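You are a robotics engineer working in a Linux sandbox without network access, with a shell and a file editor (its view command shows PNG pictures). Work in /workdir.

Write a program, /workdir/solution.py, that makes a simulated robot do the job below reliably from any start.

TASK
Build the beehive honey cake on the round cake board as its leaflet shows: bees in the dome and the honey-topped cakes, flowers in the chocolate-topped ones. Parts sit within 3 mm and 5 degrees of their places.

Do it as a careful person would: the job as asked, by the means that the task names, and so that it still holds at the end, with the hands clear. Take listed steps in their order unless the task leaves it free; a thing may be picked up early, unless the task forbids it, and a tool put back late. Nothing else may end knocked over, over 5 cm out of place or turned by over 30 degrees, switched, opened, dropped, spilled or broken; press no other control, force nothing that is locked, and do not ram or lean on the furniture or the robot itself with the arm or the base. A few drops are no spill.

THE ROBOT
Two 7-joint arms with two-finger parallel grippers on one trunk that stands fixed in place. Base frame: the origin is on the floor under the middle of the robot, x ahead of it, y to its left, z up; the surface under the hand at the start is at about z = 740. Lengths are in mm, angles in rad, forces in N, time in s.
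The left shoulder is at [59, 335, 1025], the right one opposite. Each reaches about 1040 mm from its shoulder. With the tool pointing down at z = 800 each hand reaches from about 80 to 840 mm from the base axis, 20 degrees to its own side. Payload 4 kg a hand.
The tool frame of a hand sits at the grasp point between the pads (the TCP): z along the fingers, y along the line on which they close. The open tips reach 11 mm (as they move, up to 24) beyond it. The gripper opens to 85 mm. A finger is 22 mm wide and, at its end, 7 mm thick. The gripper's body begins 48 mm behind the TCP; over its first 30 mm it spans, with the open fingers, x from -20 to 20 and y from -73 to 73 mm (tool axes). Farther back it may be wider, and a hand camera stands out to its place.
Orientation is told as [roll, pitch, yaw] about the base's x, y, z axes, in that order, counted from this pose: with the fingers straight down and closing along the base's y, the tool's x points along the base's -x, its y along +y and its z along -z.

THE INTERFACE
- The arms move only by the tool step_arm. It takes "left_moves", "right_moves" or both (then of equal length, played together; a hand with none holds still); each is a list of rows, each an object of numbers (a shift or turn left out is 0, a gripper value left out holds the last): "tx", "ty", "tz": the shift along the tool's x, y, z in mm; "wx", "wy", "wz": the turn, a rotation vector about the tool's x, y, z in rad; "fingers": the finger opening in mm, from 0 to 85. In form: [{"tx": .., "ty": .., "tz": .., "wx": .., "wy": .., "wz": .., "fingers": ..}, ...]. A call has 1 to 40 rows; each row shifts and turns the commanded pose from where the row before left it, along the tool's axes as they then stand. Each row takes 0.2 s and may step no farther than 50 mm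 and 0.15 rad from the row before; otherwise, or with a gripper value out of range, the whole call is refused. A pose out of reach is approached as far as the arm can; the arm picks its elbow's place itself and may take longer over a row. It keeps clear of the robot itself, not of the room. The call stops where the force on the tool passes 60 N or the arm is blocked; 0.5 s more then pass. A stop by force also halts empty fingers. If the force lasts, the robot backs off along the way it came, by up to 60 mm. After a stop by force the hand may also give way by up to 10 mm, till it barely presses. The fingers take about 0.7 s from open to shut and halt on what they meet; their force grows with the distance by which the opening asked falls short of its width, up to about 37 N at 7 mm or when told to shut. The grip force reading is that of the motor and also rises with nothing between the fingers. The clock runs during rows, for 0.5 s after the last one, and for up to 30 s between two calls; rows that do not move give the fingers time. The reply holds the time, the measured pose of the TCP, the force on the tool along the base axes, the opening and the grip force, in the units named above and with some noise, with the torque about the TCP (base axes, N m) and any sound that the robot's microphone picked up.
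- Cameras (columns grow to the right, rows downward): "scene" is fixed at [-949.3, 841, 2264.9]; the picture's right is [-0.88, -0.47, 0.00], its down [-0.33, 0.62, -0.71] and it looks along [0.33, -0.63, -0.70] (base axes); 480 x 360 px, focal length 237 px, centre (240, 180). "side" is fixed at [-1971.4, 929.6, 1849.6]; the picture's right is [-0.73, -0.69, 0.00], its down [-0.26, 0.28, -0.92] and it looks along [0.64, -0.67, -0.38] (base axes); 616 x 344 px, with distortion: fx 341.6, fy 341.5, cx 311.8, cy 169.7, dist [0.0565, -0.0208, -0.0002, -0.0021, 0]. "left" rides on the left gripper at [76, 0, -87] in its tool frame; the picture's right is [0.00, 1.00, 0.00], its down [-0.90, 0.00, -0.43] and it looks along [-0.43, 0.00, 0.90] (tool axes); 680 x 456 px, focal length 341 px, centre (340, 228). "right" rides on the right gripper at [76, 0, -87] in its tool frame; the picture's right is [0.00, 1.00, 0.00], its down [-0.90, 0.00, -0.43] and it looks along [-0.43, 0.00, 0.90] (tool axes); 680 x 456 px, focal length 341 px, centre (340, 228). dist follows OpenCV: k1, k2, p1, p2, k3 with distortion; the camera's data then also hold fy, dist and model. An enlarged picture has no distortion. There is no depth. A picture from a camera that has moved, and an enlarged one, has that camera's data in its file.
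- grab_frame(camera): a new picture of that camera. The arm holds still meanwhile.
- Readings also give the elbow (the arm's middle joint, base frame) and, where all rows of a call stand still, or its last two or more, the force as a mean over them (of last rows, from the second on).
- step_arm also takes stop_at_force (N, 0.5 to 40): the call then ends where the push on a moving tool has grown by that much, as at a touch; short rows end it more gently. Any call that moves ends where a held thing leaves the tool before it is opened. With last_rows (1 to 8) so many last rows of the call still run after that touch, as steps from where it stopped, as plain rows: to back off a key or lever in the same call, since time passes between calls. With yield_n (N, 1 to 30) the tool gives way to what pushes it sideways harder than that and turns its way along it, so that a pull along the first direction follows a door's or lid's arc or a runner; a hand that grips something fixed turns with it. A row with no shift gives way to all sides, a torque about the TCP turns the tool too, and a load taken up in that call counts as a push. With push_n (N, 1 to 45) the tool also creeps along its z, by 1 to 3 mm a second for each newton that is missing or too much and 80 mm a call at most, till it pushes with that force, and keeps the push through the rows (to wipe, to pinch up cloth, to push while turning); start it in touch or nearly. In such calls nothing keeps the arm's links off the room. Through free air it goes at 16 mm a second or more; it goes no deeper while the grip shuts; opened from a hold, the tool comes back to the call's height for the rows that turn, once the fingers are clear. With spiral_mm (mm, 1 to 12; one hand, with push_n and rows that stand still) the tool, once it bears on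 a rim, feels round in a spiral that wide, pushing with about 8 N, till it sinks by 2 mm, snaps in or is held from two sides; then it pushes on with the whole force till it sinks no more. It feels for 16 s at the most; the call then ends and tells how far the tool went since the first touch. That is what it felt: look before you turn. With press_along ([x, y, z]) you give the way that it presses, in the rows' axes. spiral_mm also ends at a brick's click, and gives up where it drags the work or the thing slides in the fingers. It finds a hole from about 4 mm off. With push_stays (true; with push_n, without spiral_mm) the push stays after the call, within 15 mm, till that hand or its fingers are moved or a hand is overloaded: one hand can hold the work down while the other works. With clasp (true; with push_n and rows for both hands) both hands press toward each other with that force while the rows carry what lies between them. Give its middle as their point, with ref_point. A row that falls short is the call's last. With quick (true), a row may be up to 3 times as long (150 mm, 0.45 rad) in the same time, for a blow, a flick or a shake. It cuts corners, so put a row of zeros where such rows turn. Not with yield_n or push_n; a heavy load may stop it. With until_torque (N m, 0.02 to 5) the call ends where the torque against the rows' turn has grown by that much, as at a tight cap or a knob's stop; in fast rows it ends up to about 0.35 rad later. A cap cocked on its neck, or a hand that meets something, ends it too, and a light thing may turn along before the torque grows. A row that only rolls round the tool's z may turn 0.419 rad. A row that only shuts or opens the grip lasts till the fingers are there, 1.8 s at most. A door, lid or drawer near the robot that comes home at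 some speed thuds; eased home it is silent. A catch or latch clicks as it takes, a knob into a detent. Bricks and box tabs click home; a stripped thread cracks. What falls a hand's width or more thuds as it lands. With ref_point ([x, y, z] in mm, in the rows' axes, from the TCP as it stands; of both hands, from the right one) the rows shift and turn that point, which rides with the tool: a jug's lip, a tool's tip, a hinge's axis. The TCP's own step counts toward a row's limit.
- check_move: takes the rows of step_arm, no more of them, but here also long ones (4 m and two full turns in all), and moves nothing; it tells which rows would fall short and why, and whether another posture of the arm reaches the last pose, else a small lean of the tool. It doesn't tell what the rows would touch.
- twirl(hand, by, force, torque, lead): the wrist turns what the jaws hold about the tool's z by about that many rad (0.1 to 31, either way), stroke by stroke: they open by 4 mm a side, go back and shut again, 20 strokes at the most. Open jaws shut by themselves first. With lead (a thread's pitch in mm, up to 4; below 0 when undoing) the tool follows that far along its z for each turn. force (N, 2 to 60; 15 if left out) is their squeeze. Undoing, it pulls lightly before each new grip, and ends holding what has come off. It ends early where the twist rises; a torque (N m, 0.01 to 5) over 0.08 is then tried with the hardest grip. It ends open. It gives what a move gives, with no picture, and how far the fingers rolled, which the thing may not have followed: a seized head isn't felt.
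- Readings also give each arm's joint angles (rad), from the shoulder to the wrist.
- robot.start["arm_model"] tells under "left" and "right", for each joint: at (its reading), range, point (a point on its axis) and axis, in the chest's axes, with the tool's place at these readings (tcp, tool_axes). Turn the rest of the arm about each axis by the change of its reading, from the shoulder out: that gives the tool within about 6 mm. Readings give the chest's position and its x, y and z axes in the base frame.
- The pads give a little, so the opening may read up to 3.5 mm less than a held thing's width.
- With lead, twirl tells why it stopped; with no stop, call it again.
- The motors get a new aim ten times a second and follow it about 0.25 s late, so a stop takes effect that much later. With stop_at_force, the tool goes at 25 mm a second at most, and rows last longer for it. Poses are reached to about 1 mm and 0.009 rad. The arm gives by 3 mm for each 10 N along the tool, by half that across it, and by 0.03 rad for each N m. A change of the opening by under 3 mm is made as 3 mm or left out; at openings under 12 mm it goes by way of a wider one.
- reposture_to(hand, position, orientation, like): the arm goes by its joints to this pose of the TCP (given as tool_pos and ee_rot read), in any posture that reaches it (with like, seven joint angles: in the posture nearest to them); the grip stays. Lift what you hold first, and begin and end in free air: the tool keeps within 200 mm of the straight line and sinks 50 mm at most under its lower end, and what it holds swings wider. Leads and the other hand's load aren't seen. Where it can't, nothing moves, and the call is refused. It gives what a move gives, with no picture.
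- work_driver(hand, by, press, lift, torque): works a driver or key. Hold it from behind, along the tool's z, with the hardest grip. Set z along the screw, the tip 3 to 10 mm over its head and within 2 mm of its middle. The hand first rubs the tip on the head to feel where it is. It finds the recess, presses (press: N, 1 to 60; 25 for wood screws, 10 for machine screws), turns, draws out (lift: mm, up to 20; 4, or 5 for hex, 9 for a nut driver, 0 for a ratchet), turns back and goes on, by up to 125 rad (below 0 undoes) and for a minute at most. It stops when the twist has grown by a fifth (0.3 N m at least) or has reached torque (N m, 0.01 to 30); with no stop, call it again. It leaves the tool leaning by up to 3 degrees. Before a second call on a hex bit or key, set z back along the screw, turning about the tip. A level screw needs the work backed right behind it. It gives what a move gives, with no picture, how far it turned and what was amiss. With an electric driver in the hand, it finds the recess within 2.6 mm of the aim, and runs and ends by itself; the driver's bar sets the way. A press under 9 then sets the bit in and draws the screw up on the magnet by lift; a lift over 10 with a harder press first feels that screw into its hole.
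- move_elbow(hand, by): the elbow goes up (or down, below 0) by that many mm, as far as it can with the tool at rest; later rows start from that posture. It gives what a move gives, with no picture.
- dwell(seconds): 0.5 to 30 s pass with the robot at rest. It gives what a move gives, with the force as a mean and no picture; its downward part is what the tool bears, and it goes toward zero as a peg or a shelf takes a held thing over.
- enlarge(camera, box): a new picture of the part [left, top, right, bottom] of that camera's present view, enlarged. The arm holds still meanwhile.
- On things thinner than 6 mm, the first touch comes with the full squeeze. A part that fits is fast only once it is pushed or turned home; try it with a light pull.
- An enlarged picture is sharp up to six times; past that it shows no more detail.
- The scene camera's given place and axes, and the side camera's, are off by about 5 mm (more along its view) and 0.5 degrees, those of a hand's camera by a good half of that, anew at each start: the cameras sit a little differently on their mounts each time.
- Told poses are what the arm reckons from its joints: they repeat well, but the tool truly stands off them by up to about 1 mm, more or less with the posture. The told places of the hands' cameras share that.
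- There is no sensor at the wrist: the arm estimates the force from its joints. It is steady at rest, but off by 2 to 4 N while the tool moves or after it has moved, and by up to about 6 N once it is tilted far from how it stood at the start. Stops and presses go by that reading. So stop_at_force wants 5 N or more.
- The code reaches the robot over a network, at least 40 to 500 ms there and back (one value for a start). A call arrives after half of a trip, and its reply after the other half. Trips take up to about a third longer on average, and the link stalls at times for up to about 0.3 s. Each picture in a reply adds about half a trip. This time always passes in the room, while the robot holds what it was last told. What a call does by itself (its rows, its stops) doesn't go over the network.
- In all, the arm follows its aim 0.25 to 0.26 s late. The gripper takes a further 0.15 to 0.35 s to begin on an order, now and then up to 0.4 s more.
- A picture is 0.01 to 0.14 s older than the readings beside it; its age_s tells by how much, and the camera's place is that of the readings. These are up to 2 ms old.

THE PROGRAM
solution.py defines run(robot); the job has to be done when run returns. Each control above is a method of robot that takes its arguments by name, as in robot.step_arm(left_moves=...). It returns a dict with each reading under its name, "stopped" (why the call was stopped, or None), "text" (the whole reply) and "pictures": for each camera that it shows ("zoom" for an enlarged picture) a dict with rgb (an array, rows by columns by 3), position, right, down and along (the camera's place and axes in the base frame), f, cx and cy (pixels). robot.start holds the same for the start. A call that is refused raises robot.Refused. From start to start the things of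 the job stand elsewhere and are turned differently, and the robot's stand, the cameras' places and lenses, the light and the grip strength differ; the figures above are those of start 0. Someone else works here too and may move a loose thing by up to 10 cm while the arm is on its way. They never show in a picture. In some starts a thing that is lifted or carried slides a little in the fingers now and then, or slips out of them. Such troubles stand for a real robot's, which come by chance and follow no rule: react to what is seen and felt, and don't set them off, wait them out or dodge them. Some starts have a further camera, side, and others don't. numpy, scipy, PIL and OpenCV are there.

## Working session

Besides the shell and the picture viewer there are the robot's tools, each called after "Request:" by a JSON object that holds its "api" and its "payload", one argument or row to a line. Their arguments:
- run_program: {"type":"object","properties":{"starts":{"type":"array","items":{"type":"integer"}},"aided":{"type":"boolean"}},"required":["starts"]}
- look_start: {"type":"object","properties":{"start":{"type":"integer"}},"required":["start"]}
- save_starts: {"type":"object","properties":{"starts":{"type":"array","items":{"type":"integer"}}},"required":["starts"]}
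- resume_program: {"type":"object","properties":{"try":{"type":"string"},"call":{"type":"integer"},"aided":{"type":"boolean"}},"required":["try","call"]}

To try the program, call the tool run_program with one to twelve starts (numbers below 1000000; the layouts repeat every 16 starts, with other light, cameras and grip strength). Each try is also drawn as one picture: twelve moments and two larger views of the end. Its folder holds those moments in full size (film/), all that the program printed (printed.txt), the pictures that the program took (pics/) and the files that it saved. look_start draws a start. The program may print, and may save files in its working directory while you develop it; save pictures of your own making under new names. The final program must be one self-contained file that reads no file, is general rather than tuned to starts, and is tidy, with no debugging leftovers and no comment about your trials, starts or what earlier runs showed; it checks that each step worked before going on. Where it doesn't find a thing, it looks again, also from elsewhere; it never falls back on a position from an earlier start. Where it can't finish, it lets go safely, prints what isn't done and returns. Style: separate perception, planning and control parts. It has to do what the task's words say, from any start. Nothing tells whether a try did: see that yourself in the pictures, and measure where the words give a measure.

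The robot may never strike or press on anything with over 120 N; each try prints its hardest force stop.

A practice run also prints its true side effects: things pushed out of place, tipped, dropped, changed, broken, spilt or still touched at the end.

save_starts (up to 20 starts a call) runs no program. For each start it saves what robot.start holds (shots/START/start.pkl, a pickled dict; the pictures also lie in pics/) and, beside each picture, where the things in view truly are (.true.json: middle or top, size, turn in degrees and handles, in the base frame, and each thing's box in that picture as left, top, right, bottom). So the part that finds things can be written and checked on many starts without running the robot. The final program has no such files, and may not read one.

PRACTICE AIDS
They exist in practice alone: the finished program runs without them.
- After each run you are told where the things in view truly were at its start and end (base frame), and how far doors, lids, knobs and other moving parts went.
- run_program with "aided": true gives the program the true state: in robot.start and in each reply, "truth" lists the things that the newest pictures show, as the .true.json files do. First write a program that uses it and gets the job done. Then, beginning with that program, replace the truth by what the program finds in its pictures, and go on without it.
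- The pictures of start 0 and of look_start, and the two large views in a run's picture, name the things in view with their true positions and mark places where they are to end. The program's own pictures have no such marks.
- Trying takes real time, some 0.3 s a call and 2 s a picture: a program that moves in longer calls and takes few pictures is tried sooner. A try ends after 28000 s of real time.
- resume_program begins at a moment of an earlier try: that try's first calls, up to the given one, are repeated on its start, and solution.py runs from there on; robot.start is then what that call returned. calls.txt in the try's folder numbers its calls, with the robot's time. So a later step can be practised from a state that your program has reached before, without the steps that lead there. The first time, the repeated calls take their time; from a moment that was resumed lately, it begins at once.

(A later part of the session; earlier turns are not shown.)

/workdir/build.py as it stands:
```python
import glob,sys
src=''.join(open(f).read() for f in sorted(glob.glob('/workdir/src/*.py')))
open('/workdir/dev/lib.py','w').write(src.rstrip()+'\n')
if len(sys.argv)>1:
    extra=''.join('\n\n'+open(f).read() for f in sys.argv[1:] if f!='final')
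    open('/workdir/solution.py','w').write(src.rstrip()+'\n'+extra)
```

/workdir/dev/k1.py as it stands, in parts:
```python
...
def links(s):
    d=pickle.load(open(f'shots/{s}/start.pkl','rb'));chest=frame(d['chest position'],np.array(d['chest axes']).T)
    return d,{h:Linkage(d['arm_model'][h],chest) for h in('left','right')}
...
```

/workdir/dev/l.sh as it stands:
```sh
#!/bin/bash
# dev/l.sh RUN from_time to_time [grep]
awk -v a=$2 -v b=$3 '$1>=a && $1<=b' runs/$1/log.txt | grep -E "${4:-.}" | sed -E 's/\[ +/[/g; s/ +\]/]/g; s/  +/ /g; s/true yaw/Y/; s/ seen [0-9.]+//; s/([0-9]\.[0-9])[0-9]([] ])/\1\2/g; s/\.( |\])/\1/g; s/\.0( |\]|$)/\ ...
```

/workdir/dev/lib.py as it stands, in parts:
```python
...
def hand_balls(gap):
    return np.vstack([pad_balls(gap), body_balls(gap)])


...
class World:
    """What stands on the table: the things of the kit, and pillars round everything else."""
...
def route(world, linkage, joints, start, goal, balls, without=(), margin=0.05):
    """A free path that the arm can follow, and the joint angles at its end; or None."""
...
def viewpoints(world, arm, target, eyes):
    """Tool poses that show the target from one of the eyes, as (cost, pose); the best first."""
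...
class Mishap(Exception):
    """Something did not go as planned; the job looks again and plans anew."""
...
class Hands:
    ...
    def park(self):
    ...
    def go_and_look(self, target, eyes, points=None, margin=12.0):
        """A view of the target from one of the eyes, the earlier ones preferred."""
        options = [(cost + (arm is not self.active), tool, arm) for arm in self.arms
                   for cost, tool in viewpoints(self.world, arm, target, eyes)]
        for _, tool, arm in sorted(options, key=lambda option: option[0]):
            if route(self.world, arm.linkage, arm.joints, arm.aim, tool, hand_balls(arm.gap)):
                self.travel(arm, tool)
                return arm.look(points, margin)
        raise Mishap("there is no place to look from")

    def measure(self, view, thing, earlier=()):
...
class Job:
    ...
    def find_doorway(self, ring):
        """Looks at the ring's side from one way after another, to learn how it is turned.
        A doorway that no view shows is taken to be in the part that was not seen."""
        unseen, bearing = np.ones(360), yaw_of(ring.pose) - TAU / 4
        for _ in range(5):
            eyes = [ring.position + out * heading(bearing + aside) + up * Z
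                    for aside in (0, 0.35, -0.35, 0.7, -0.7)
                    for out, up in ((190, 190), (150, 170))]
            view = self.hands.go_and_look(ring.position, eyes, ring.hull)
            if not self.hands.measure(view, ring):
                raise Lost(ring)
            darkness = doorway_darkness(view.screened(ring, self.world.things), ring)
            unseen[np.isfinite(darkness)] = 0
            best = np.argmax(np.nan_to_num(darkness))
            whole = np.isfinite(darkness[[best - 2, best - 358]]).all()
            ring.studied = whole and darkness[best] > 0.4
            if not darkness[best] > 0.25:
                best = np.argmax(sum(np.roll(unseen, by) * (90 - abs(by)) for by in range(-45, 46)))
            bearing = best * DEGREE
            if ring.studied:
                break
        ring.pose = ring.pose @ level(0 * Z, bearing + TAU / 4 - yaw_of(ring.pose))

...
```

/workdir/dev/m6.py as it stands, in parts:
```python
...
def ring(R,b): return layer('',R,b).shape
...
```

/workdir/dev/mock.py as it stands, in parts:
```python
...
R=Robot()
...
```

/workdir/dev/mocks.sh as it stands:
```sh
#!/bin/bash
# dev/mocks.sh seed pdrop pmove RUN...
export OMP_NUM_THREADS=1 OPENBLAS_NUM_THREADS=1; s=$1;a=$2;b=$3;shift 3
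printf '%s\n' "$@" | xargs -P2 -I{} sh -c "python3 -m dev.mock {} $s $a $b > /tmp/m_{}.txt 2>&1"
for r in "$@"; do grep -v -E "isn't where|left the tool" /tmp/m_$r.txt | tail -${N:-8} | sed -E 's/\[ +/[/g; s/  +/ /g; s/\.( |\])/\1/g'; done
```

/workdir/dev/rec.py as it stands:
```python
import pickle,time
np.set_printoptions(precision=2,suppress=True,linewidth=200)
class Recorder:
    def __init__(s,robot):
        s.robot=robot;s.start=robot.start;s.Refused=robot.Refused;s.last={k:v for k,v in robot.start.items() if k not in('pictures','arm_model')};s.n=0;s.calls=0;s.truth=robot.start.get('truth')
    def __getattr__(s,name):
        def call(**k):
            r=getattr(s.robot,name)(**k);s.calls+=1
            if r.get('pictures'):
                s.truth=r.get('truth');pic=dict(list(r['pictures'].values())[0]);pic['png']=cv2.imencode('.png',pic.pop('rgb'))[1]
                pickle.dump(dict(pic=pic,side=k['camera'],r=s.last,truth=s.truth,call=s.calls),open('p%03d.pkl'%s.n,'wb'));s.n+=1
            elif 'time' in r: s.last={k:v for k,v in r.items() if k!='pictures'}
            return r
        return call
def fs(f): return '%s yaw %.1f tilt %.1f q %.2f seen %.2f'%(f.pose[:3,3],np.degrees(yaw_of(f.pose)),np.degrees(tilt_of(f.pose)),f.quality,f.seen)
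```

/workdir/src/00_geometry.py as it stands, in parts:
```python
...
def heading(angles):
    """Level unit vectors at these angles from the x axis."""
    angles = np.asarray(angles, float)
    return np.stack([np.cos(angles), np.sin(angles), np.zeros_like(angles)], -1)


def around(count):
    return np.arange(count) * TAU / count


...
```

```bash
cd /workdir && export OMP_NUM_THREADS=1; uniq -c /tmp/m_029_start35.txt | head; sed -n 71,100p dev/mock.py; dev/l.sh 029_start35 0 150 'doorway|door |MISHAP' | cut -c1-120; cat > dev/p10.py <<'E'
# from which bearings can a ring be viewed?
from dev.ev import *
from dev.p1 import FA,links
d,L=links(0);arms=[FA(h,L[h]) for h in L];R=Run('029_start35')
for a in arms: a.camera=R.cam[a.side]
W=World()
for x in (340,430,600,800,900):
  for y in (-400,0,330,520):
    p=np.array([x,y,740.]);s=''
    for b in around(12):
        eyes=[p+out*heading(b+aside)+up*Z for aside in (0,.35,-.35,.7,-.7) for out,up in ((190,190),(150,170))]
        o=sorted([(c,t,a) for a in arms for c,t in viewpoints(W,a,p,eyes)],key=lambda o:o[0])
        s+='.' if not o else '#' if any(route(W,a.linkage,a.joints,a.aim,t,hand_balls(0)) for c,t,a in o) else 'r'
    print(x,y,s,end=' | ')
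  print()
E
python3 -m dev.p10
```

```text
    195 doorway layer: there is no place to look from
      1 Not in place: 1 x doorway layer, 1 x widest plain layer, 1 x wide layer, 1 x medium layer, 1 x narrow layer, 1 x solid layer, 1 x dome, 3 x honey-topped cake, 3 x chocolate-topped cake, 4 x sugar bee, 3 x sugar flower
      1 END 029_start35 t 523 pics 246 plans 1 cpu 59 BAD [0, 1, 2, 3, 4, 5, 6, 7, 8, 9, 10, 11, 12, 13, 14, 15, 16, 17, 18, 19]
lib.track,lib.track_held,lib.detect,lib.doorway_darkness=m_track,m_held,m_detect,m_dark
lib.fit_pads=lambda *a:Fit(np.eye(4),1,1);lib.stereo_points=lambda *a:np.zeros((0,3));lib.pillars=lambda *a:S['cells'][np.unique(S['cells'][:,:2],axis=0,return_index=True)[1]]
lib.colour_marks=lambda view,kind,others:np.reshape([view.project(t.position) for t in TW.all_of(kind) if seen(view,t) and not any(overlap(t,o) for o in others if o.kind is kind)],(-1,2))
def m_examine(views,thing,things):
    c=[t for t in TW.all_of(thing.kind) if norm(t.position-thing.position)<15 and all(seen(v,t) for v in views)]
    return Fit(noisy(c[0],thing.pose),.95,1) if c else None
lib.examine=m_examine
if V:
    _s=lib.Job.study
    def study(j,t,p): r=_s(j,t,p);print('%4.0f study'%R.t,t.kind.name,p[:3,3].round(),r,t.base and t.base.kind.name);return r
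    lib.Job.study=study
    _m=lib.Mishap.__init__
    lib.Mishap.__init__=lambda s,*a:(print('%4.0f M'%R.t,*a),_m(s,*a))[1]
_p=lib.plan_step;N=[0]
def plan(world,arms,part,goals,grip=None,*a):
    t0=time.time();st=_p(world,arms,part,goals,grip,*a);N[0]+=1
    if V or not st or st.cost>12: print('%4.0f'%R.t,part.kind.name,part.position.round(),'%.0fs'%(time.time()-t0),st and '%s %.1f w%.0f %s'%(st.arm.side,st.cost,st.grasp.width,'goal' if st.site in goals else 'hold' if st.site.base else 'table'))
    return st
lib.plan_step=plan
lib.run(R)
b=TW.all_of(BOARD)[0];bad=[]
for i,p in enumerate(leaflet()):
    t=min(TW.all_of(p.kind),key=lambda t:norm(t.position-apply(b.pose,p.point)))
    if norm(t.position-apply(b.pose,p.point))>3 or p.kind.folds and abs(wrap(yaw_of(t.pose)-yaw_of(b.pose),TAU/p.kind.folds))>5*DEGREE: bad.append(i)
print('END',ck,'t %.0f pics %d plans %d cpu %.0f'%(R.t,R.pics,N[0],time.process_time()),'BAD %s'%bad if bad else 'ok')
 113 c79 p42 doorway l [427.3 325.8 740] yaw 0 tilt 0 q 1 d [0.4 -0.4 0] ERR [0.4 -0.2 0] Y -157 tilt 0 foot 740
 116 c81 p43 doorway l [426.9 326.4 740] yaw 0 tilt 0 q 1 d [-0.4 0.6 0] ERR [-0 0.4 0] Y -157 tilt 0 foot 740
 121 c83 p44 doorway l [426.5 326.6 740] yaw 0 tilt 0 q 1 d [-0.4 0.2 0] ERR [-0.4 0.6 0] Y -157 tilt 0 foot 740
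 121 c83 door yaw -158 ERR [-0.4 0.6 0] Y -157 tilt 0 foot 740
 121 c83 PLAN doorway layer [427 327 740] 0s left cost 1.3 w41.8 lean 0 az -38 cam- > goal lean 0 az 30 cam-
 126 c85 p45 doorway l [426.9 326.2 740] yaw -158 tilt 0 q 1 d [0.4 -0.4 0] ERR [-0 0.2 0] Y -157 tilt 0 foot 740
 128 c87 p46 doorway l [427.1 326.2 740] yaw -158 tilt 0 q 1 d [0.1 -0 0] ERR [0.1 0.2 0] Y -157 tilt 0 foot 740
 148 c101 p50 doorway l [655.4 -0 760] yaw -90 tilt 0 q 1 d [0.3 0.3 0] ERR [0.5 -0 0] Y -90 tilt 0 foot 760
340 -400 ############ | 340 0 ############ | 340 330 ####.####### | 340 520 ############ | 
430 -400 ############ | 430 0 ############ | 430 330 ############ | 430 520 ############ | 
600 -400 ############ | 600 0 ############ | 600 330 ############ | 600 520 ############ | 
800 -400 ..########.. | 800 0 ..#########. | 800 330 ..#########. | 800 520 ...########. | 
900 -400 ..########.. | 900 0 ..#########. | 900 330 ..#########. | 900 520 ...########. | 
```

```bash
cd /workdir && export OMP_NUM_THREADS=1; cat >> /tmp/patch.txt <<'E'
E
sed 's/^lib.run(R)/_g=lib.Hands.go_and_look\ndef g(h,t,e,*a):\n    print("look",t.round(),e[0].round(),h.active.side,h.active.joints.round(1),h.active.aim[:3,3].round());return _g(h,t,e,*a)\nlib.Hands.go_and_look=g\nlib.ROUNDS=1\nlib.run(R)/' dev/mock.py > dev/mock2.py; V=1 python3 -m dev.mock2 029_start35 1 0.05 0.05 | head -16
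```

```text
look [427. 327. 740.] [427. 137. 930.] left [-0.5  0.7 -0.4  1.2  0.1  0.8  0.2] [ 740.  510. 1030.]
look [427. 327. 740.] [604. 395. 930.] left [ 0.1  0.6 -0.4  1.8  0.2  1.  -0.2] [405. 177. 860.]
look [427. 327. 740.] [356. 503. 930.] left [-0.4  0.7 -0.4  1.5  0.3  1.2  0.3] [517. 424. 860.]
look [426. 327. 740.] [368. 508. 930.] left [-0.4  0.5 -0.2  2.   0.2  0.9 -0.3] [387. 440. 839.]
look [427. 326. 740.] [256. 410. 930.] left [-0.4  0.5 -0.2  1.9  0.2  0.9 -0.3] [396. 436. 839.]
 113 doorway layer [427. 326. 740.] 0s left 1.2 w42 goal
look [655.  -1. 760.] [465.  -1. 950.] left [ 0.4  1.1 -0.4  0.7  0.4  1.4 -0.1] [655.  -1. 842.]
look [655.  -1. 760.] [845.  -1. 950.] left [ 0.1  0.7 -0.7  1.8  0.8  0.6  0.8] [516.  58. 865.]
 148 M there is no place to look from
doorway layer: there is no place to look from
look [655.  -1. 760.] [465.  -1. 950.] left [ 0.1  0.7 -0.7  1.8  0.8  0.6  0.8] [516.  58. 865.]
look [655.  -1. 760.] [845.  -1. 950.] left [ 0.1  0.7 -0.7  1.8  0.8  0.6  0.8] [516.  57. 865.]
 150 M there is no place to look from
doorway layer: there is no place to look from
look [655.  -1. 760.] [465.  -1. 950.] left [ 0.1  0.7 -0.7  1.8  0.8  0.6  0.8] [516.  57. 865.]
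look [655.  -1. 760.] [845.  -1. 950.] left [ 0.1  0.7 -0.7  1.8  0.8  0.6  0.8] [516.  58. 865.]Exception ignored on flushing sys.stdout:
BrokenPipeError: [Errno 32] Broken pipe
```

```bash
cd /workdir && export OMP_NUM_THREADS=1; python3 - <<'E'
from dev.sub import *
sub('50','''            view = self.hands.go_and_look(ring.position, eyes, ring.hull)
            if not''','''            try:
                view = self.hands.go_and_look(ring.position, eyes, ring.hull)
            except Mishap:
                break
            if not''')
sub('50','for out, up in ((190, 190), (150, 170))]','for out, up in ((190, 190), (150, 170), (230, 270))]')
sub('44','''        raise Mishap("there is no place to look from")
''','''        if not options or self.active.at_home:
            raise Mishap("there is no place to look from")
        self.park()
        return self.go_and_look(target, eyes, points, margin)
''')
E
python3 build.py; N=2 timeout 570 dev/mocks.sh 1 0.05 0.05 029_start35 029_start39 029_start42 029_start43 029_start45 029_start47 027_start32 027_start34
```

```text
1045 *drop sugar flower [561 -38 802] chocolate-topped cake
END 029_start35 t 1132 pics 235 plans 31 cpu 37 ok
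1062 *drop sugar flower [529 53 802] chocolate-topped cake
END 029_start39 t 1117 pics 236 plans 30 cpu 29 ok
1019 *drop sugar bee [509 150 798] honey-topped cake
END 029_start42 t 1158 pics 241 plans 33 cpu 47 ok
 949 *drop sugar bee [588 139 799] honey-topped cake
END 029_start43 t 1201 pics 245 plans 33 cpu 56 ok
1359 *moved sugar flower
END 029_start45 t 1457 pics 299 plans 42 cpu 60 ok
1041 *drop sugar flower [655 241 802] chocolate-topped cake
END 029_start47 t 1125 pics 238 plans 31 cpu 33 ok
1016 *drop sugar bee [572 139 798] honey-topped cake
END 027_start32 t 1199 pics 247 plans 33 cpu 54 ok
1091 *moved sugar flower
END 027_start34 t 1246 pics 261 plans 36 cpu 88 ok
```

```bash
cd /workdir && cp -r src bak/src_f && python3 build.py dev/rec.py dev/log.py && df -h /workdir | tail -1 && du -sh runs
```

```text
/dev/vda        252G  7.7G   74G  10% /
6.2G	runs
```

Request:
{"api": "run_program", "payload": {
  "starts": [108,110,99,102,97,100,96,98,101,104],
  "aided": true
}}

```text
start 108: the program ran to its end; ended at 992 s after 609 calls; force stops 0; side effects: none; picture: runs/032_start108/film.png
truly, at the start (base frame, mm): round cake board middle [605.0, 100.0, 753.0], turned -90.0 degrees; doorway cake layer middle [456.0, 509.0, 748.0], turned -91.0 degrees; widest plain cake layer middle [695.0, 302.0, 748.0], turned -90.0 degrees; wide cake layer middle [861.0, 430.0, 748.0], turned -70.0 degrees; medium cake layer middle [440.0, 294.0, 748.0], turned -1.0 degrees; narrow cake layer middle [712.0, -94.0, 748.0], turned -53.0 degrees; solid cake layer middle [753.0, -219.0, 748.0], turned -75.0 degrees; glazed cake dome middle [735.0, -388.0, 751.0], turned 96.0 degrees; honey-topped comb cake middle [564.0, -123.0, 756.0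], turned -78.0 degrees; chocolate-topped comb cake middle [625.0, -210.0, 756.0], turned 27.0 degrees; honey-topped comb cake middle [637.0, -411.0, 756.0], turned -121.0 degrees; chocolate-topped comb cake middle [856.0, -207.0, 756.0], turned 148.0 degrees; honey-topped comb cake middle [553.0, -416.0, 756.0], turned -128.0 degrees; chocolate-topped comb cake middle [418.0, 10.0, 756.0], turned 150.0 degrees; sugar bee middle [556.0, -248.0, 747.0], turned 74.0 degrees; sugar bee middle [447.0, 110.0, 747.0], turned 53.0 degrees
truly, at the end (base frame, mm): round cake board middle [605.0, 100.0, 753.0], turned -90.0 degrees; doorway cake layer middle [604.0, 100.0, 768.0], turned -89.0 degrees; widest plain cake layer middle [605.0, 101.0, 784.0], turned -151.0 degrees; wide cake layer middle [605.0, 101.0, 800.0], turned -145.0 degrees; medium cake layer middle [605.0, 101.0, 816.0], turned -30.0 degrees; narrow cake layer middle [605.0, 100.0, 832.0], turned -65.0 degrees; solid cake layer middle [605.0, 100.0, 848.0], turned -44.0 degrees; glazed cake dome middle [605.0, 101.0, 867.0], turned 172.0 degrees; honey-topped comb cake middle [527.0, 146.0, 776.0], turned 30.0 degrees; chocolate-topped comb cake middle [605.0, 192.0, 776.0], turned -31.0 degrees; honey-topped comb cake middle [684.0, 147.0, 776.0], turned 150.0 degrees; chocolate-topped comb cake middle [526.0, 55.0, 776.0], turned 150.0 degrees; honey-topped comb cake middle [606.0, 10.0, 776.0], turned -150.0 degrees; chocolate-topped comb cake middle [683.0, 55.0, 776.0], turned -150.0 degrees; sugar bee middle [606.0, 10.0, 791.0], turned -90.0 degrees; sugar flower middle [526.0, 55.0, 790.0], turned 54.0 degrees
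widest plain layer: the widest plain layer isn't where it was

start 110: the program ran to its end; ended at 1103 s after 581 calls; force stops 0; side effects: none; picture: runs/032_start110/film.png
truly, at the start (base frame, mm): round cake board middle [655.0, 150.0, 753.0], turned -90.0 degrees; doorway cake layer middle [561.0, 496.0, 748.0], turned 81.0 degrees; widest plain cake layer middle [722.0, 362.0, 748.0], turned 114.0 degrees; wide cake layer middle [735.0, 500.0, 748.0], turned -90.0 degrees; medium cake layer middle [409.0, 310.0, 748.0], turned -100.0 degrees; narrow cake layer middle [753.0, -52.0, 748.0], turned -103.0 degrees; solid cake layer middle [911.0, -197.0, 748.0], turned -149.0 degrees; glazed cake dome middle [425.0, -258.0, 751.0], turned -63.0 degrees; honey-topped comb cake middle [873.0, -104.0, 756.0], turned 175.0 degrees; chocolate-topped comb cake middle [409.0, 115.0, 756.0], turned -121.0 degrees; honey-topped comb cake middle [637.0, -136.0, 756.0], turned 83.0 degrees; chocolate-topped comb cake middle [785.0, -217.0, 756.0], turned -36.0 degrees; honey-topped comb cake middle [378.0, -143.0, 756.0], turned -35.0 degrees; chocolate-topped comb cake middle [683.0, -271.0, 756.0], turned 102.0 degrees; sugar bee middle [616.0, -279.0, 747.0], turned 112.0 degrees; sugar bee middle [479.0, 220.0, 747.0], turned -58.0 degrees
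truly, at the end (base frame, mm): round cake board middle [655.0, 150.0, 753.0], turned -90.0 degrees; doorway cake layer middle [655.0, 150.0, 768.0], turned -91.0 degrees; widest plain cake layer middle [655.0, 150.0, 784.0], turned 99.0 degrees; wide cake layer middle [655.0, 149.0, 800.0], turned -120.0 degrees; medium cake layer middle [655.0, 150.0, 816.0], turned -116.0 degrees; narrow cake layer middle [656.0, 150.0, 832.0], turned -27.0 degrees; solid cake layer middle [655.0, 150.0, 848.0], turned -104.0 degrees; glazed cake dome middle [656.0, 149.0, 867.0], turned -18.0 degrees; honey-topped comb cake middle [733.0, 196.0, 776.0], turned -30.0 degrees; chocolate-topped comb cake middle [655.0, 241.0, 776.0], turned -30.0 degrees; honey-topped comb cake middle [577.0, 195.0, 776.0], turned 90.0 degrees; chocolate-topped comb cake middle [733.0, 104.0, 776.0], turned -90.0 degrees; honey-topped comb cake middle [654.0, 59.0, 776.0], turned -30.0 degrees; chocolate-topped comb cake middle [576.0, 105.0, 776.0], turned 150.0 degrees; sugar flower middle [576.0, 106.0, 790.0], turned 54.0 degrees; sugar bee middle [654.0, 59.0, 791.0], turned -91.0 degrees
sugar bee: the sugar bee isn't where it was

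start 99: the program ran to its end; ended at 943 s after 573 calls; force stops 0; side effects: none; picture: runs/032_start99/film.png
truly, at the start (base frame, mm): round cake board middle [655.0, 0.0, 753.0], turned -90.0 degrees; doorway cake layer middle [427.0, 326.0, 748.0], turned -157.0 degrees; widest plain cake layer middle [740.0, 211.0, 748.0], turned -88.0 degrees; wide cake layer middle [621.0, 393.0, 748.0], turned -91.0 degrees; medium cake layer middle [593.0, 249.0, 748.0], turned -103.0 degrees; narrow cake layer middle [770.0, -184.0, 748.0], turned -84.0 degrees; solid cake layer middle [724.0, -401.0, 748.0], turned 123.0 degrees; glazed cake dome middle [782.0, -301.0, 751.0], turned -10.0 degrees; honey-topped comb cake middle [362.0, -307.0, 756.0], turned 141.0 degrees; chocolate-topped comb cake middle [680.0, -176.0, 756.0], turned -63.0 degrees; honey-topped comb cake middle [885.0, -325.0, 756.0], turned 142.0 degrees; chocolate-topped comb cake middle [372.0, -412.0, 756.0], turned -9.0 degrees; honey-topped comb cake middle [714.0, -311.0, 756.0], turned -94.0 degrees; chocolate-topped comb cake middle [398.0, -219.0, 756.0], turned -30.0 degrees; sugar bee middle [479.0, 46.0, 747.0], turned -78.0 degrees; sugar flower middle [465.0, -16.0, 756.0], turned -18.0 degrees
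truly, at the end (base frame, mm): round cake board middle [655.0, 0.0, 753.0], turned -90.0 degrees; doorway cake layer middle [655.0, 0.0, 768.0], turned -90.0 degrees; widest plain cake layer middle [655.0, 0.0, 784.0], turned -104.0 degrees; wide cake layer middle [655.0, 0.0, 800.0], turned -122.0 degrees; medium cake layer middle [655.0, 0.0, 816.0], turned -119.0 degrees; narrow cake layer middle [655.0, 0.0, 832.0], turned -98.0 degrees; solid cake layer middle [655.0, 0.0, 848.0], turned 124.0 degrees; glazed cake dome middle [655.0, 0.0, 867.0], turned 18.0 degrees; honey-topped comb cake middle [576.0, 45.0, 776.0], turned -150.0 degrees; chocolate-topped comb cake middle [734.0, -46.0, 776.0], turned -150.0 degrees; honey-topped comb cake middle [655.0, -92.0, 776.0], turned -90.0 degrees; chocolate-topped comb cake middle [656.0, 91.0, 776.0], turned -90.0 degrees; honey-topped comb cake middle [733.0, 46.0, 776.0], turned -90.0 degrees; chocolate-topped comb cake middle [577.0, -46.0, 776.0], turned -90.0 degrees; sugar flower middle [576.0, -45.0, 790.0], turned 54.0 degrees; star die middle [355.0, -628.0, 763.0], turned -90.0 degrees
narrow layer: stopped in row 3 (right hand): the held thing left the tool
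honey-topped cake: stopped in row 2 (right hand): the held thing left the tool
honey-topped cake: the honey-topped cake isn't where it was
sugar bee: the sugar bee isn't where it was

start 102: the program ran to its end; ended at 724 s after 453 calls; force stops 0; side effects: none; picture: runs/032_start102/film.png
truly, at the start (base frame, mm): round cake board middle [637.0, 147.0, 753.0], turned -89.0 degrees; doorway cake layer middle [586.0, 485.0, 748.0], turned -102.0 degrees; widest plain cake layer middle [748.0, 353.0, 748.0], turned -91.0 degrees; wide cake layer middle [768.0, 511.0, 748.0], turned -1.0 degrees; medium cake layer middle [563.0, 338.0, 748.0], turned -86.0 degrees; narrow cake layer middle [790.0, -55.0, 748.0], turned -90.0 degrees; solid cake layer middle [800.0, -324.0, 748.0], turned -145.0 degrees; glazed cake dome middle [788.0, -216.0, 751.0], turned -141.0 degrees; honey-topped comb cake middle [691.0, -247.0, 756.0], turned -99.0 degrees; chocolate-topped comb cake middle [648.0, -54.0, 756.0], turned -97.0 degrees; honey-topped comb cake middle [712.0, -167.0, 756.0], turned -109.0 degrees; chocolate-topped comb cake middle [628.0, -166.0, 756.0], turned -64.0 degrees; honey-topped comb cake middle [510.0, -363.0, 756.0], turned 153.0 degrees; chocolate-topped comb cake middle [369.0, -96.0, 756.0], turned -76.0 degrees; sugar bee middle [488.0, -214.0, 747.0], turned 152.0 degrees; sugar flower middle [457.0, 50.0, 756.0], turned 126.0 degrees
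truly, at the end (base frame, mm): round cake board middle [637.0, 147.0, 753.0], turned -89.0 degrees; doorway cake layer middle [636.0, 147.0, 768.0], turned -89.0 degrees; widest plain cake layer middle [637.0, 148.0, 784.0], turned -104.0 degrees; wide cake layer middle [637.0, 147.0, 800.0], turned -15.0 degrees; medium cake layer middle [637.0, 147.0, 816.0], turned -100.0 degrees; narrow cake layer middle [637.0, 147.0, 832.0], turned -28.0 degrees; solid cake layer middle [637.0, 147.0, 848.0], turned -159.0 degrees; glazed cake dome middle [637.0, 147.0, 867.0], turned -64.0 degrees; honey-topped comb cake middle [557.0, 190.0, 776.0], turned -149.0 degrees; chocolate-topped comb cake middle [717.0, 103.0, 776.0], turned -89.0 degrees; honey-topped comb cake middle [638.0, 56.0, 776.0], turned -89.0 degrees; chocolate-topped comb cake middle [634.0, 239.0, 776.0], turned -88.0 degrees; honey-topped comb cake middle [714.0, 194.0, 776.0], turned -149.0 degrees; chocolate-topped comb cake middle [560.0, 100.0, 776.0], turned -149.0 degrees; sugar bee middle [638.0, 56.0, 791.0], turned -89.0 degrees; star die middle [355.0, -478.0, 763.0], turned -90.0 degrees
narrow layer: stopped in row 3 (right hand): the held thing left the tool
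Not in place: 1 x sugar bee, 3 x sugar flower

start 97: the program ran to its end; ended at 1064 s after 635 calls; force stops 0; side effects: none; picture: runs/032_start97/film.png
truly, at the start (base frame, mm): round cake board middle [653.0, 196.0, 753.0], turned -88.0 degrees; doorway cake layer middle [541.0, 573.0, 748.0], turned -178.0 degrees; widest plain cake layer middle [745.0, 405.0, 748.0], turned -90.0 degrees; wide cake layer middle [731.0, 535.0, 748.0], turned 97.0 degrees; medium cake layer middle [502.0, 415.0, 748.0], turned -90.0 degrees; narrow cake layer middle [779.0, 12.0, 748.0], turned -88.0 degrees; solid cake layer middle [819.0, -272.0, 748.0], turned 65.0 degrees; glazed cake dome middle [715.0, -114.0, 751.0], turned 64.0 degrees; honey-topped comb cake middle [378.0, -80.0, 756.0], turned -115.0 degrees; chocolate-topped comb cake middle [672.0, 4.0, 756.0], turned 50.0 degrees; honey-topped comb cake middle [794.0, -85.0, 756.0], turned 40.0 degrees; chocolate-topped comb cake middle [923.0, -107.0, 756.0], turned -43.0 degrees; honey-topped comb cake middle [590.0, -329.0, 756.0], turned 101.0 degrees; chocolate-topped comb cake middle [799.0, -173.0, 756.0], turned 119.0 degrees; sugar bee middle [444.0, 216.0, 747.0], turned 105.0 degrees; sugar flower middle [636.0, -139.0, 756.0], turned 156.0 degrees
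truly, at the end (base frame, mm): round cake board middle [653.0, 196.0, 753.0], turned -88.0 degrees; doorway cake layer middle [653.0, 197.0, 768.0], turned -87.0 degrees; widest plain cake layer middle [653.0, 196.0, 784.0], turned -103.0 degrees; wide cake layer middle [652.0, 196.0, 800.0], turned 69.0 degrees; medium cake layer middle [653.0, 197.0, 816.0], turned -118.0 degrees; narrow cake layer middle [653.0, 197.0, 832.0], turned -153.0 degrees; solid cake layer middle [653.0, 196.0, 848.0], turned 149.0 degrees; glazed cake dome middle [653.0, 196.0, 867.0], turned 17.0 degrees; honey-topped comb cake middle [656.0, 106.0, 776.0], turned -148.0 degrees; chocolate-topped comb cake middle [649.0, 288.0, 776.0], turned 32.0 degrees; honey-topped comb cake middle [729.0, 245.0, 776.0], turned -148.0 degrees; chocolate-topped comb cake middle [575.0, 148.0, 776.0], turned -88.0 degrees; honey-topped comb cake middle [572.0, 239.0, 776.0], turned 153.0 degrees; chocolate-topped comb cake middle [733.0, 153.0, 776.0], turned 92.0 degrees; sugar bee middle [656.0, 106.0, 791.0], turned -89.0 degrees; sugar flower middle [575.0, 148.0, 790.0], turned -16.0 degrees
solid layer: stopped in row 11 (right hand): the held thing left the tool
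solid layer: the solid layer isn't where it was
dome: stopped in row 9 (left hand): the held thing left the tool
honey-topped cake: the honey-topped cake isn't where it was

start 100: the program ran to its end; ended at 1017 s after 580 calls; force stops 0; side effects: none; picture: runs/032_start100/film.png
truly, at the start (base frame, mm): round cake board middle [605.0, 100.0, 753.0], turned -90.0 degrees; doorway cake layer middle [532.0, 479.0, 748.0], turned 60.0 degrees; widest plain cake layer middle [688.0, 300.0, 748.0], turned -93.0 degrees; wide cake layer middle [711.0, 455.0, 748.0], turned -84.0 degrees; medium cake layer middle [549.0, 309.0, 748.0], turned -109.0 degrees; narrow cake layer middle [768.0, -155.0, 748.0], turned -90.0 degrees; solid cake layer middle [871.0, -233.0, 748.0], turned -63.0 degrees; glazed cake dome middle [597.0, -383.0, 751.0], turned 80.0 degrees; honey-topped comb cake middle [663.0, -231.0, 756.0], turned -170.0 degrees; chocolate-topped comb cake middle [584.0, -88.0, 756.0], turned 159.0 degrees; honey-topped comb cake middle [758.0, -387.0, 756.0], turned -54.0 degrees; chocolate-topped comb cake middle [555.0, -202.0, 756.0], turned 112.0 degrees; honey-topped comb cake middle [671.0, -344.0, 756.0], turned -140.0 degrees; chocolate-topped comb cake middle [577.0, -278.0, 756.0], turned -178.0 degrees; sugar bee middle [384.0, -216.0, 747.0], turned 81.0 degrees; sugar flower middle [386.0, 8.0, 756.0], turned -102.0 degrees
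truly, at the end (base frame, mm): round cake board middle [605.0, 100.0, 753.0], turned -90.0 degrees; doorway cake layer middle [605.0, 101.0, 768.0], turned -92.0 degrees; widest plain cake layer middle [605.0, 100.0, 784.0], turned -123.0 degrees; wide cake layer middle [604.0, 100.0, 800.0], turned -144.0 degrees; medium cake layer middle [604.0, 100.0, 816.0], turned -139.0 degrees; narrow cake layer middle [605.0, 101.0, 832.0], turned -76.0 degrees; solid cake layer middle [605.0, 101.0, 848.0], turned -48.0 degrees; glazed cake dome middle [606.0, 100.0, 867.0], turned 51.0 degrees; honey-topped comb cake middle [527.0, 146.0, 776.0], turned -30.0 degrees; chocolate-topped comb cake middle [605.0, 191.0, 776.0], turned -90.0 degrees; honey-topped comb cake middle [605.0, 9.0, 776.0], turned 33.0 degrees; chocolate-topped comb cake middle [684.0, 55.0, 776.0], turned 150.0 degrees; honey-topped comb cake middle [683.0, 145.0, 776.0], turned -90.0 degrees; chocolate-topped comb cake middle [527.0, 54.0, 776.0], turned -150.0 degrees; sugar bee middle [605.0, 9.0, 791.0], turned -90.0 degrees; sugar flower middle [684.0, 56.0, 790.0], turned -163.0 degrees
narrow layer: stopped in row 2 (right hand): the held thing left the tool
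solid layer: stopped in row 3 (right hand): the held thing left the tool
sugar flower: the sugar flower isn't where it was

start 96: the program ran to its end; ended at 1036 s after 589 calls; force stops 0; side effects: none; picture: runs/032_start96/film.png
truly, at the start (base frame, mm): round cake board middle [652.0, 96.0, 753.0], turned -89.0 degrees; doorway cake layer middle [458.0, 364.0, 748.0], turned 85.0 degrees; widest plain cake layer middle [754.0, 300.0, 748.0], turned -91.0 degrees; wide cake layer middle [845.0, 448.0, 748.0], turned 9.0 degrees; medium cake layer middle [611.0, 476.0, 748.0], turned 119.0 degrees; narrow cake layer middle [789.0, -430.0, 748.0], turned 140.0 degrees; solid cake layer middle [865.0, -184.0, 748.0], turned -74.0 degrees; glazed cake dome middle [718.0, -277.0, 751.0], turned -153.0 degrees; honey-topped comb cake middle [614.0, -96.0, 756.0], turned 132.0 degrees; chocolate-topped comb cake middle [762.0, -102.0, 756.0], turned 165.0 degrees; honey-topped comb cake middle [949.0, -159.0, 756.0], turned 13.0 degrees; chocolate-topped comb cake middle [405.0, -113.0, 756.0], turned 88.0 degrees; honey-topped comb cake middle [335.0, -245.0, 756.0], turned -17.0 degrees; chocolate-topped comb cake middle [623.0, -248.0, 756.0], turned -124.0 degrees; sugar bee middle [682.0, -128.0, 747.0], turned -154.0 degrees; sugar flower middle [617.0, -425.0, 756.0], turned -166.0 degrees
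truly, at the end (base frame, mm): round cake board middle [652.0, 96.0, 753.0], turned -89.0 degrees; doorway cake layer middle [653.0, 95.0, 768.0], turned -89.0 degrees; widest plain cake layer middle [652.0, 95.0, 784.0], turned -120.0 degrees; wide cake layer middle [653.0, 95.0, 800.0], turned -79.0 degrees; medium cake layer middle [651.0, 96.0, 816.0], turned 74.0 degrees; narrow cake layer middle [652.0, 96.0, 832.0], turned 175.0 degrees; solid cake layer middle [652.0, 96.0, 848.0], turned -86.0 degrees; honey-topped comb cake middle [730.0, 143.0, 776.0], turned 151.0 degrees; chocolate-topped comb cake middle [650.0, 187.0, 776.0], turned 151.0 degrees; honey-topped comb cake middle [572.0, 139.0, 776.0], turned -28.0 degrees; chocolate-topped comb cake middle [576.0, 48.0, 776.0], turned -29.0 degrees; honey-topped comb cake middle [654.0, 5.0, 776.0], turned -29.0 degrees; chocolate-topped comb cake middle [732.0, 52.0, 776.0], turned 151.0 degrees; sugar bee middle [654.0, 4.0, 791.0], turned -88.0 degrees; sugar flower middle [575.0, 49.0, 790.0], turned -89.0 degrees; star die middle [355.0, -528.0, 763.0], turned -90.0 degrees
narrow layer: the narrow layer isn't where it was
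dome: stopped in row 1 (right hand): the held thing left the tool
honey-topped cake: it lies otherwise than it seemed
honey-topped cake: stopped in row 2 (left hand): the held thing left the tool
honey-topped cake: stopped in row 3 (right hand): the held thing left the tool

start 98: the program ran to its end; ended at 1168 s after 576 calls; force stops 0; side effects: none; picture: runs/032_start98/film.png
truly, at the start (base frame, mm): round cake board middle [619.0, 47.0, 753.0], turned -89.0 degrees; doorway cake layer middle [463.0, 438.0, 748.0], turned -132.0 degrees; widest plain cake layer middle [640.0, 268.0, 748.0], turned -177.0 degrees; wide cake layer middle [804.0, 395.0, 748.0], turned 60.0 degrees; medium cake layer middle [507.0, 274.0, 748.0], turned -174.0 degrees; narrow cake layer middle [743.0, -218.0, 748.0], turned 2.0 degrees; solid cake layer middle [663.0, -350.0, 748.0], turned -6.0 degrees; glazed cake dome middle [575.0, -467.0, 751.0], turned -152.0 degrees; honey-topped comb cake middle [796.0, -318.0, 756.0], turned 45.0 degrees; chocolate-topped comb cake middle [398.0, 44.0, 756.0], turned 35.0 degrees; honey-topped comb cake middle [655.0, -220.0, 756.0], turned -63.0 degrees; chocolate-topped comb cake middle [402.0, -414.0, 756.0], turned 67.0 degrees; honey-topped comb cake middle [704.0, -123.0, 756.0], turned -88.0 degrees; chocolate-topped comb cake middle [594.0, -139.0, 756.0], turned -170.0 degrees; sugar bee middle [430.0, -254.0, 747.0], turned 63.0 degrees; sugar flower middle [384.0, -177.0, 756.0], turned 16.0 degrees
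truly, at the end (base frame, mm): round cake board middle [619.0, 47.0, 753.0], turned -89.0 degrees; doorway cake layer middle [619.0, 47.0, 768.0], turned -88.0 degrees; widest plain cake layer middle [619.0, 47.0, 784.0], turned 154.0 degrees; wide cake layer middle [619.0, 47.0, 800.0], turned 90.0 degrees; medium cake layer middle [620.0, 47.0, 816.0], turned 172.0 degrees; narrow cake layer middle [619.0, 46.0, 832.0], turned 19.0 degrees; solid cake layer middle [619.0, 47.0, 848.0], turned -21.0 degrees; glazed cake dome middle [620.0, 47.0, 867.0], turned 178.0 degrees; honey-topped comb cake middle [621.0, -44.0, 776.0], turned 91.0 degrees; chocolate-topped comb cake middle [542.0, 0.0, 776.0], turned -28.0 degrees; honey-topped comb cake middle [697.0, 94.0, 776.0], turned -89.0 degrees; chocolate-topped comb cake middle [698.0, 3.0, 776.0], turned -29.0 degrees; honey-topped comb cake middle [539.0, 91.0, 776.0], turned 91.0 degrees; chocolate-topped comb cake middle [618.0, 139.0, 776.0], turned 151.0 degrees; sugar bee middle [539.0, 92.0, 791.0], turned -87.0 degrees; sugar bee middle [620.0, 47.0, 877.0], turned -88.0 degrees

start 101: the program ran to its end; ended at 1040 s after 613 calls; force stops 0; side effects: none; picture: runs/032_start101/film.png
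truly, at the start (base frame, mm): round cake board middle [641.0, 157.0, 753.0], turned -89.0 degrees; doorway cake layer middle [590.0, 532.0, 748.0], turned 87.0 degrees; widest plain cake layer middle [716.0, 366.0, 748.0], turned -78.0 degrees; wide cake layer middle [754.0, 507.0, 748.0], turned -93.0 degrees; medium cake layer middle [558.0, 382.0, 748.0], turned -66.0 degrees; narrow cake layer middle [964.0, -121.0, 748.0], turned -156.0 degrees; solid cake layer middle [847.0, -293.0, 748.0], turned 8.0 degrees; glazed cake dome middle [684.0, -202.0, 751.0], turned -120.0 degrees; honey-topped comb cake middle [464.0, 118.0, 756.0], turned 98.0 degrees; chocolate-topped comb cake middle [678.0, -59.0, 756.0], turned 140.0 degrees; honey-topped comb cake middle [767.0, -69.0, 756.0], turned 166.0 degrees; chocolate-topped comb cake middle [611.0, -176.0, 756.0], turned -84.0 degrees; honey-topped comb cake middle [437.0, -145.0, 756.0], turned -145.0 degrees; chocolate-topped comb cake middle [429.0, -348.0, 756.0], turned 43.0 degrees; sugar bee middle [681.0, -265.0, 747.0], turned -53.0 degrees; sugar flower middle [599.0, -260.0, 756.0], turned -4.0 degrees
truly, at the end (base frame, mm): round cake board middle [641.0, 157.0, 753.0], turned -89.0 degrees; doorway cake layer middle [641.0, 157.0, 768.0], turned -89.0 degrees; widest plain cake layer middle [640.0, 157.0, 784.0], turned -92.0 degrees; wide cake layer middle [641.0, 157.0, 800.0], turned -106.0 degrees; medium cake layer middle [640.0, 156.0, 816.0], turned -113.0 degrees; narrow cake layer middle [641.0, 156.0, 832.0], turned -99.0 degrees; solid cake layer middle [641.0, 156.0, 848.0], turned 69.0 degrees; glazed cake dome middle [581.0, 244.0, 777.0], turned 94.0 degrees; honey-topped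 comb cake middle [643.0, 66.0, 776.0], turned 31.0 degrees; chocolate-topped comb cake middle [639.0, 247.0, 776.0], turned 91.0 degrees; honey-topped comb cake middle [562.0, 201.0, 776.0], turned 91.0 degrees; chocolate-topped comb cake middle [563.0, 109.0, 776.0], turned -29.0 degrees; honey-topped comb cake middle [719.0, 204.0, 776.0], turned -89.0 degrees; chocolate-topped comb cake middle [720.0, 113.0, 776.0], turned 91.0 degrees; sugar flower middle [564.0, 109.0, 790.0], turned -17.0 degrees; sugar bee middle [643.0, 66.0, 791.0], turned -88.0 degrees
medium layer: the medium layer isn't where it was
narrow layer: the arm has no free way
dome: stopped in row 7 (right hand): the held thing left the tool
sugar bee: stopped in row 7 (right hand): the held thing left the tool
sugar flower: stopped in row 3 (right hand): the held thing left the tool

start 104: the program did not end by itself; ended at 93 s after 77 calls; force stops 0; side effects: none; picture: runs/032_start104/film.png
truly, at the start (base frame, mm): round cake board middle [676.0, 217.0, 753.0], turned -91.0 degrees; doorway cake layer middle [487.0, 580.0, 748.0], turned -73.0 degrees; widest plain cake layer middle [746.0, 424.0, 748.0], turned 3.0 degrees; wide cake layer middle [717.0, 560.0, 748.0], turned -87.0 degrees; medium cake layer middle [447.0, 359.0, 748.0], turned -140.0 degrees; narrow cake layer middle [789.0, 8.0, 748.0], turned -90.0 degrees; solid cake layer middle [734.0, -101.0, 748.0], turned 98.0 degrees; glazed cake dome middle [871.0, -191.0, 751.0], turned 53.0 degrees; honey-topped comb cake middle [694.0, 24.0, 756.0], turned 106.0 degrees; chocolate-topped comb cake middle [365.0, -152.0, 756.0], turned 31.0 degrees; honey-topped comb cake middle [614.0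, -260.0, 756.0], turned -169.0 degrees; chocolate-topped comb cake middle [619.0, -151.0, 756.0], turned -138.0 degrees; honey-topped comb cake middle [920.0, -94.0, 756.0], turned -124.0 degrees; chocolate-topped comb cake middle [760.0, -182.0, 756.0], turned 57.0 degrees; sugar bee middle [369.0, 72.0, 747.0], turned -29.0 degrees; sugar flower middle [433.0, 261.0, 756.0], turned -4.0 degrees
truly, at the end (base frame, mm): round cake board middle [676.0, 217.0, 753.0], turned -91.0 degrees; doorway cake layer middle [487.0, 580.0, 748.0], turned -73.0 degrees; widest plain cake layer middle [746.0, 424.0, 748.0], turned 3.0 degrees; wide cake layer middle [717.0, 560.0, 748.0], turned -87.0 degrees; medium cake layer middle [447.0, 359.0, 748.0], turned -140.0 degrees; narrow cake layer middle [789.0, 8.0, 748.0], turned -90.0 degrees; solid cake layer middle [734.0, -101.0, 748.0], turned 98.0 degrees; glazed cake dome middle [871.0, -191.0, 751.0], turned 53.0 degrees; honey-topped comb cake middle [694.0, 24.0, 756.0], turned 106.0 degrees; chocolate-topped comb cake middle [365.0, -152.0, 756.0], turned 31.0 degrees; honey-topped comb cake middle [614.0, -260.0, 756.0], turned -169.0 degrees; chocolate-topped comb cake middle [619.0, -151.0, 756.0], turned -138.0 degrees; honey-topped comb cake middle [920.0, -94.0, 756.0], turned -124.0 degrees; chocolate-topped comb cake middle [760.0, -182.0, 756.0], turned 57.0 degrees; sugar bee middle [369.0, 72.0, 747.0], turned -29.0 degrees; sugar flower middle [433.0, 261.0, 756.0], turned -4.0 degrees
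```

```bash
cd /workdir; echo 104; cat runs/032_start104/log.txt | cut -c1-200; cat runs/032_start104/printed.txt; tail -4 runs/032_start104/calls.txt; ls -l --time-style=full-iso runs/032_start104 | sort -k7 | awk '{print $7,$9}' | sed -n '2,3p;$p'; ls runs/032_start104 | tr '\n' ' '; echo; echo 102; dev/l.sh 032_start102 0 3000 'detect|STUDY|FILL 1[3-9]|None|cal|END' | cut -c1-150 | head -30; echo 101; dev/l.sh 032_start101 0 3000 'dome|INSPECT|MISHAP' | cut -c1-170
```

```text
104
   8 c7 cal 0.77
  22 c12 cal 0.75
  93 c77 detect p40 14s ('missing', [])
74 91.4 s step_arm
75 91.4 s grab_frame
76 92.7 s step_arm
77 92.7 s grab_frame
00:00:00.000000000 calls.txt
00:00:00.000000000 film.png
22:43:02.853041239 film
calls.txt film film.png log.txt p000.pkl p001.pkl p002.pkl p003.pkl p004.pkl p005.pkl p006.pkl p007.pkl p008.pkl p009.pkl p010.pkl p011.pkl p012.pkl p013.pkl p014.pkl p015.pkl p016.pkl p017.pkl p018.pkl p019.pkl p020.pkl p021.pkl p022.pkl p023.pkl p024.pkl p025.pkl p026.pkl p027.pkl p028.pkl p029.pkl p030.pkl p031.pkl p032.pkl p033.pkl p034.pkl p035.pkl p036.pkl p037.pkl p038.pkl p039.pkl p040.pkl p041.pkl pics printed.txt solution.py 
102
 8 c7 cal 0.77
 22 c12 cal 0.81
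 92 c77 detect p40 15s ('missing', [])
 551 c356 FILL 13 sugar bee True
 647 c412 FILL 14 sugar bee True
 647 c412 PLAN sugar bee [907 -108 747] 0s None
 652 c413 PLAN sugar bee [907 -108 747] 0s None
 717 c451 FILL 15 sugar bee True
 717 c451 PLAN sugar bee [907 -108 747] 0s None
 724 c453 PLAN sugar bee [907 -108 747] 0s None
 724 c453 PLAN sugar bee [907 -108 747] 0s None
 724 c453 FILL 16 sugar bee False
 724 c453 PLAN sugar bee [907 -108 747] 0s None
 724 c453 PLAN sugar bee [907 -108 747] 0s None
 724 c453 FILL 16 sugar bee False
 724 c453 PLAN sugar bee [907 -108 747] 0s None
 724 c453 PLAN sugar bee [907 -108 747] 0s None
 724 c453 FILL 16 sugar bee False
 724 c453 PLAN sugar bee [907 -108 747] 0s None
 724 c453 PLAN sugar bee [907 -108 747] 0s None
 724 c453 FILL 16 sugar bee False
 724 c453 PLAN sugar bee [907 -108 747] 0s None
 724 c453 PLAN sugar bee [907 -108 747] 0s None
 724 c453 FILL 16 sugar bee False
 724 c453 PLAN sugar bee [907 -108 747] 0s None
 724 c453 PLAN sugar bee [907 -108 747] 0s None
 724 c453 FILL 16 sugar bee False
 724 c453 PLAN sugar bee [907 -108 747] 0s None
 724 c453 PLAN sugar bee [907 -108 747] 0s None
 724 c453 FILL 16 sugar bee False
101
 225 c149 MISHAP stopped in row 17 (left hand): the force on the tool changed by as much as was asked
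 230 c152 MISHAP the medium layer isn't where it was
 277 c180 MISHAP the arm has no free way
 318 c206 PLAN dome [684 -202 740] 0s right cost 0.7 w40 lean 26 az 105 cam^ > goal lean 26 az 46 cam^
 322 c208 p85 dome [684.3 -201.7 740] yaw -0 tilt 0 q 0.9 d [0.7 0.4 0] ERR [0.4 0.3 -0.1] Y -120 tilt 0 foot 740
 324 c210 p86 dome [684.3 -201.7 740] yaw -0 tilt 0 q 0.9 d [-0 -0 0] ERR [0.4 0.3 -0.1] Y -120 tilt 0 foot 740
 330 c213 MISHAP stopped in row 7 (right hand): the held thing left the tool
 331 c215 MISHAP the dome isn't where it was
 336 c217 detect p88 0s [('dome', [680.0, -196.0, 740])]
 344 c221 p89 dome [680.3 -196.1 740] yaw -0.2 tilt 0 q 1 d [-0.1 0.2 0] ERR [-0.7 0.8 -0.1] Y -119 tilt 0 foot 740
 344 c221 STUDY p89 0s dome [680 -196 740] [680.3 -196.3 740] yaw -0.2 tilt 0 q 0.9 ERR [-0.6 0.6 -0.1] Y -119 tilt 0 foot 740
 344 c221 PLAN dome [680 -196 740] 0s right cost 0.9 w40 lean 26 az -45 cam^ > goal lean 26 az 46 cam^
 347 c223 p91 dome [680.6 -196.2 740] yaw -0.2 tilt 0 q 0.9 d [0.3 0.1 0] ERR [-0.3 0.7 -0.1] Y -119 tilt 0 foot 740
 349 c225 p92 dome [680.7 -196.2 740] yaw -0.2 tilt 0 q 0.9 d [0.1 0 0] ERR [-0.3 0.8 -0.1] Y -119 tilt 0 foot 740
 368 c238 p95 dome [640.5 156.7 856] yaw 91.3 tilt 0 q 0.9 d [-0.3 0.3 0] ERR [-0.4 -0.2 -0.1] Y -28 tilt 0 foot 856
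 368 c238 CHECK dome 0.4/0 True
 368 c238 FILL 6 dome True
 612 c372 p133 dome [641.4 156.9 856] yaw 91.3 tilt 0 q 0.8 d [-0.1 -0.3 0] ERR [0.4 -0 -0.1] Y -28 tilt 0 foot 856
 613 c374 p134 dome [641.3 156.9 856] yaw 91.3 tilt 0 q 0.8 d [-0 -0 0] ERR [0.4 -0 -0.1] Y -28 tilt 0 foot 856
 639 c386 MISHAP stopped in row 7 (right hand): the held thing left the tool
 641 c388 MISHAP the sugar bee isn't where it was
 933 c545 MISHAP stopped in row 3 (right hand): the held thing left the tool
 936 c548 MISHAP the sugar flower isn't where it was
1004 c590 p200 dome [640.6 156.8 856] yaw 91.4 tilt 0 q 1 d [0.5 0.4 0] ERR [-0.4 -0.2 -0.1] Y -28 tilt 0 foot 856
1033 c611 INSPECT 0.3/1.3 0.2/0 0.4/0 0.4/0 0.7/0 0.1/0 0.2/0 0.8/0.4 0.9/0.4 0.5/0.3 0.4/0.1 1.0/0.1 0.3/0.2 0.2/1.5 0.4/0.9 0.4/0.7 0.1/1.5 0.2/0 0.5/3.2 0.5/0.2
```

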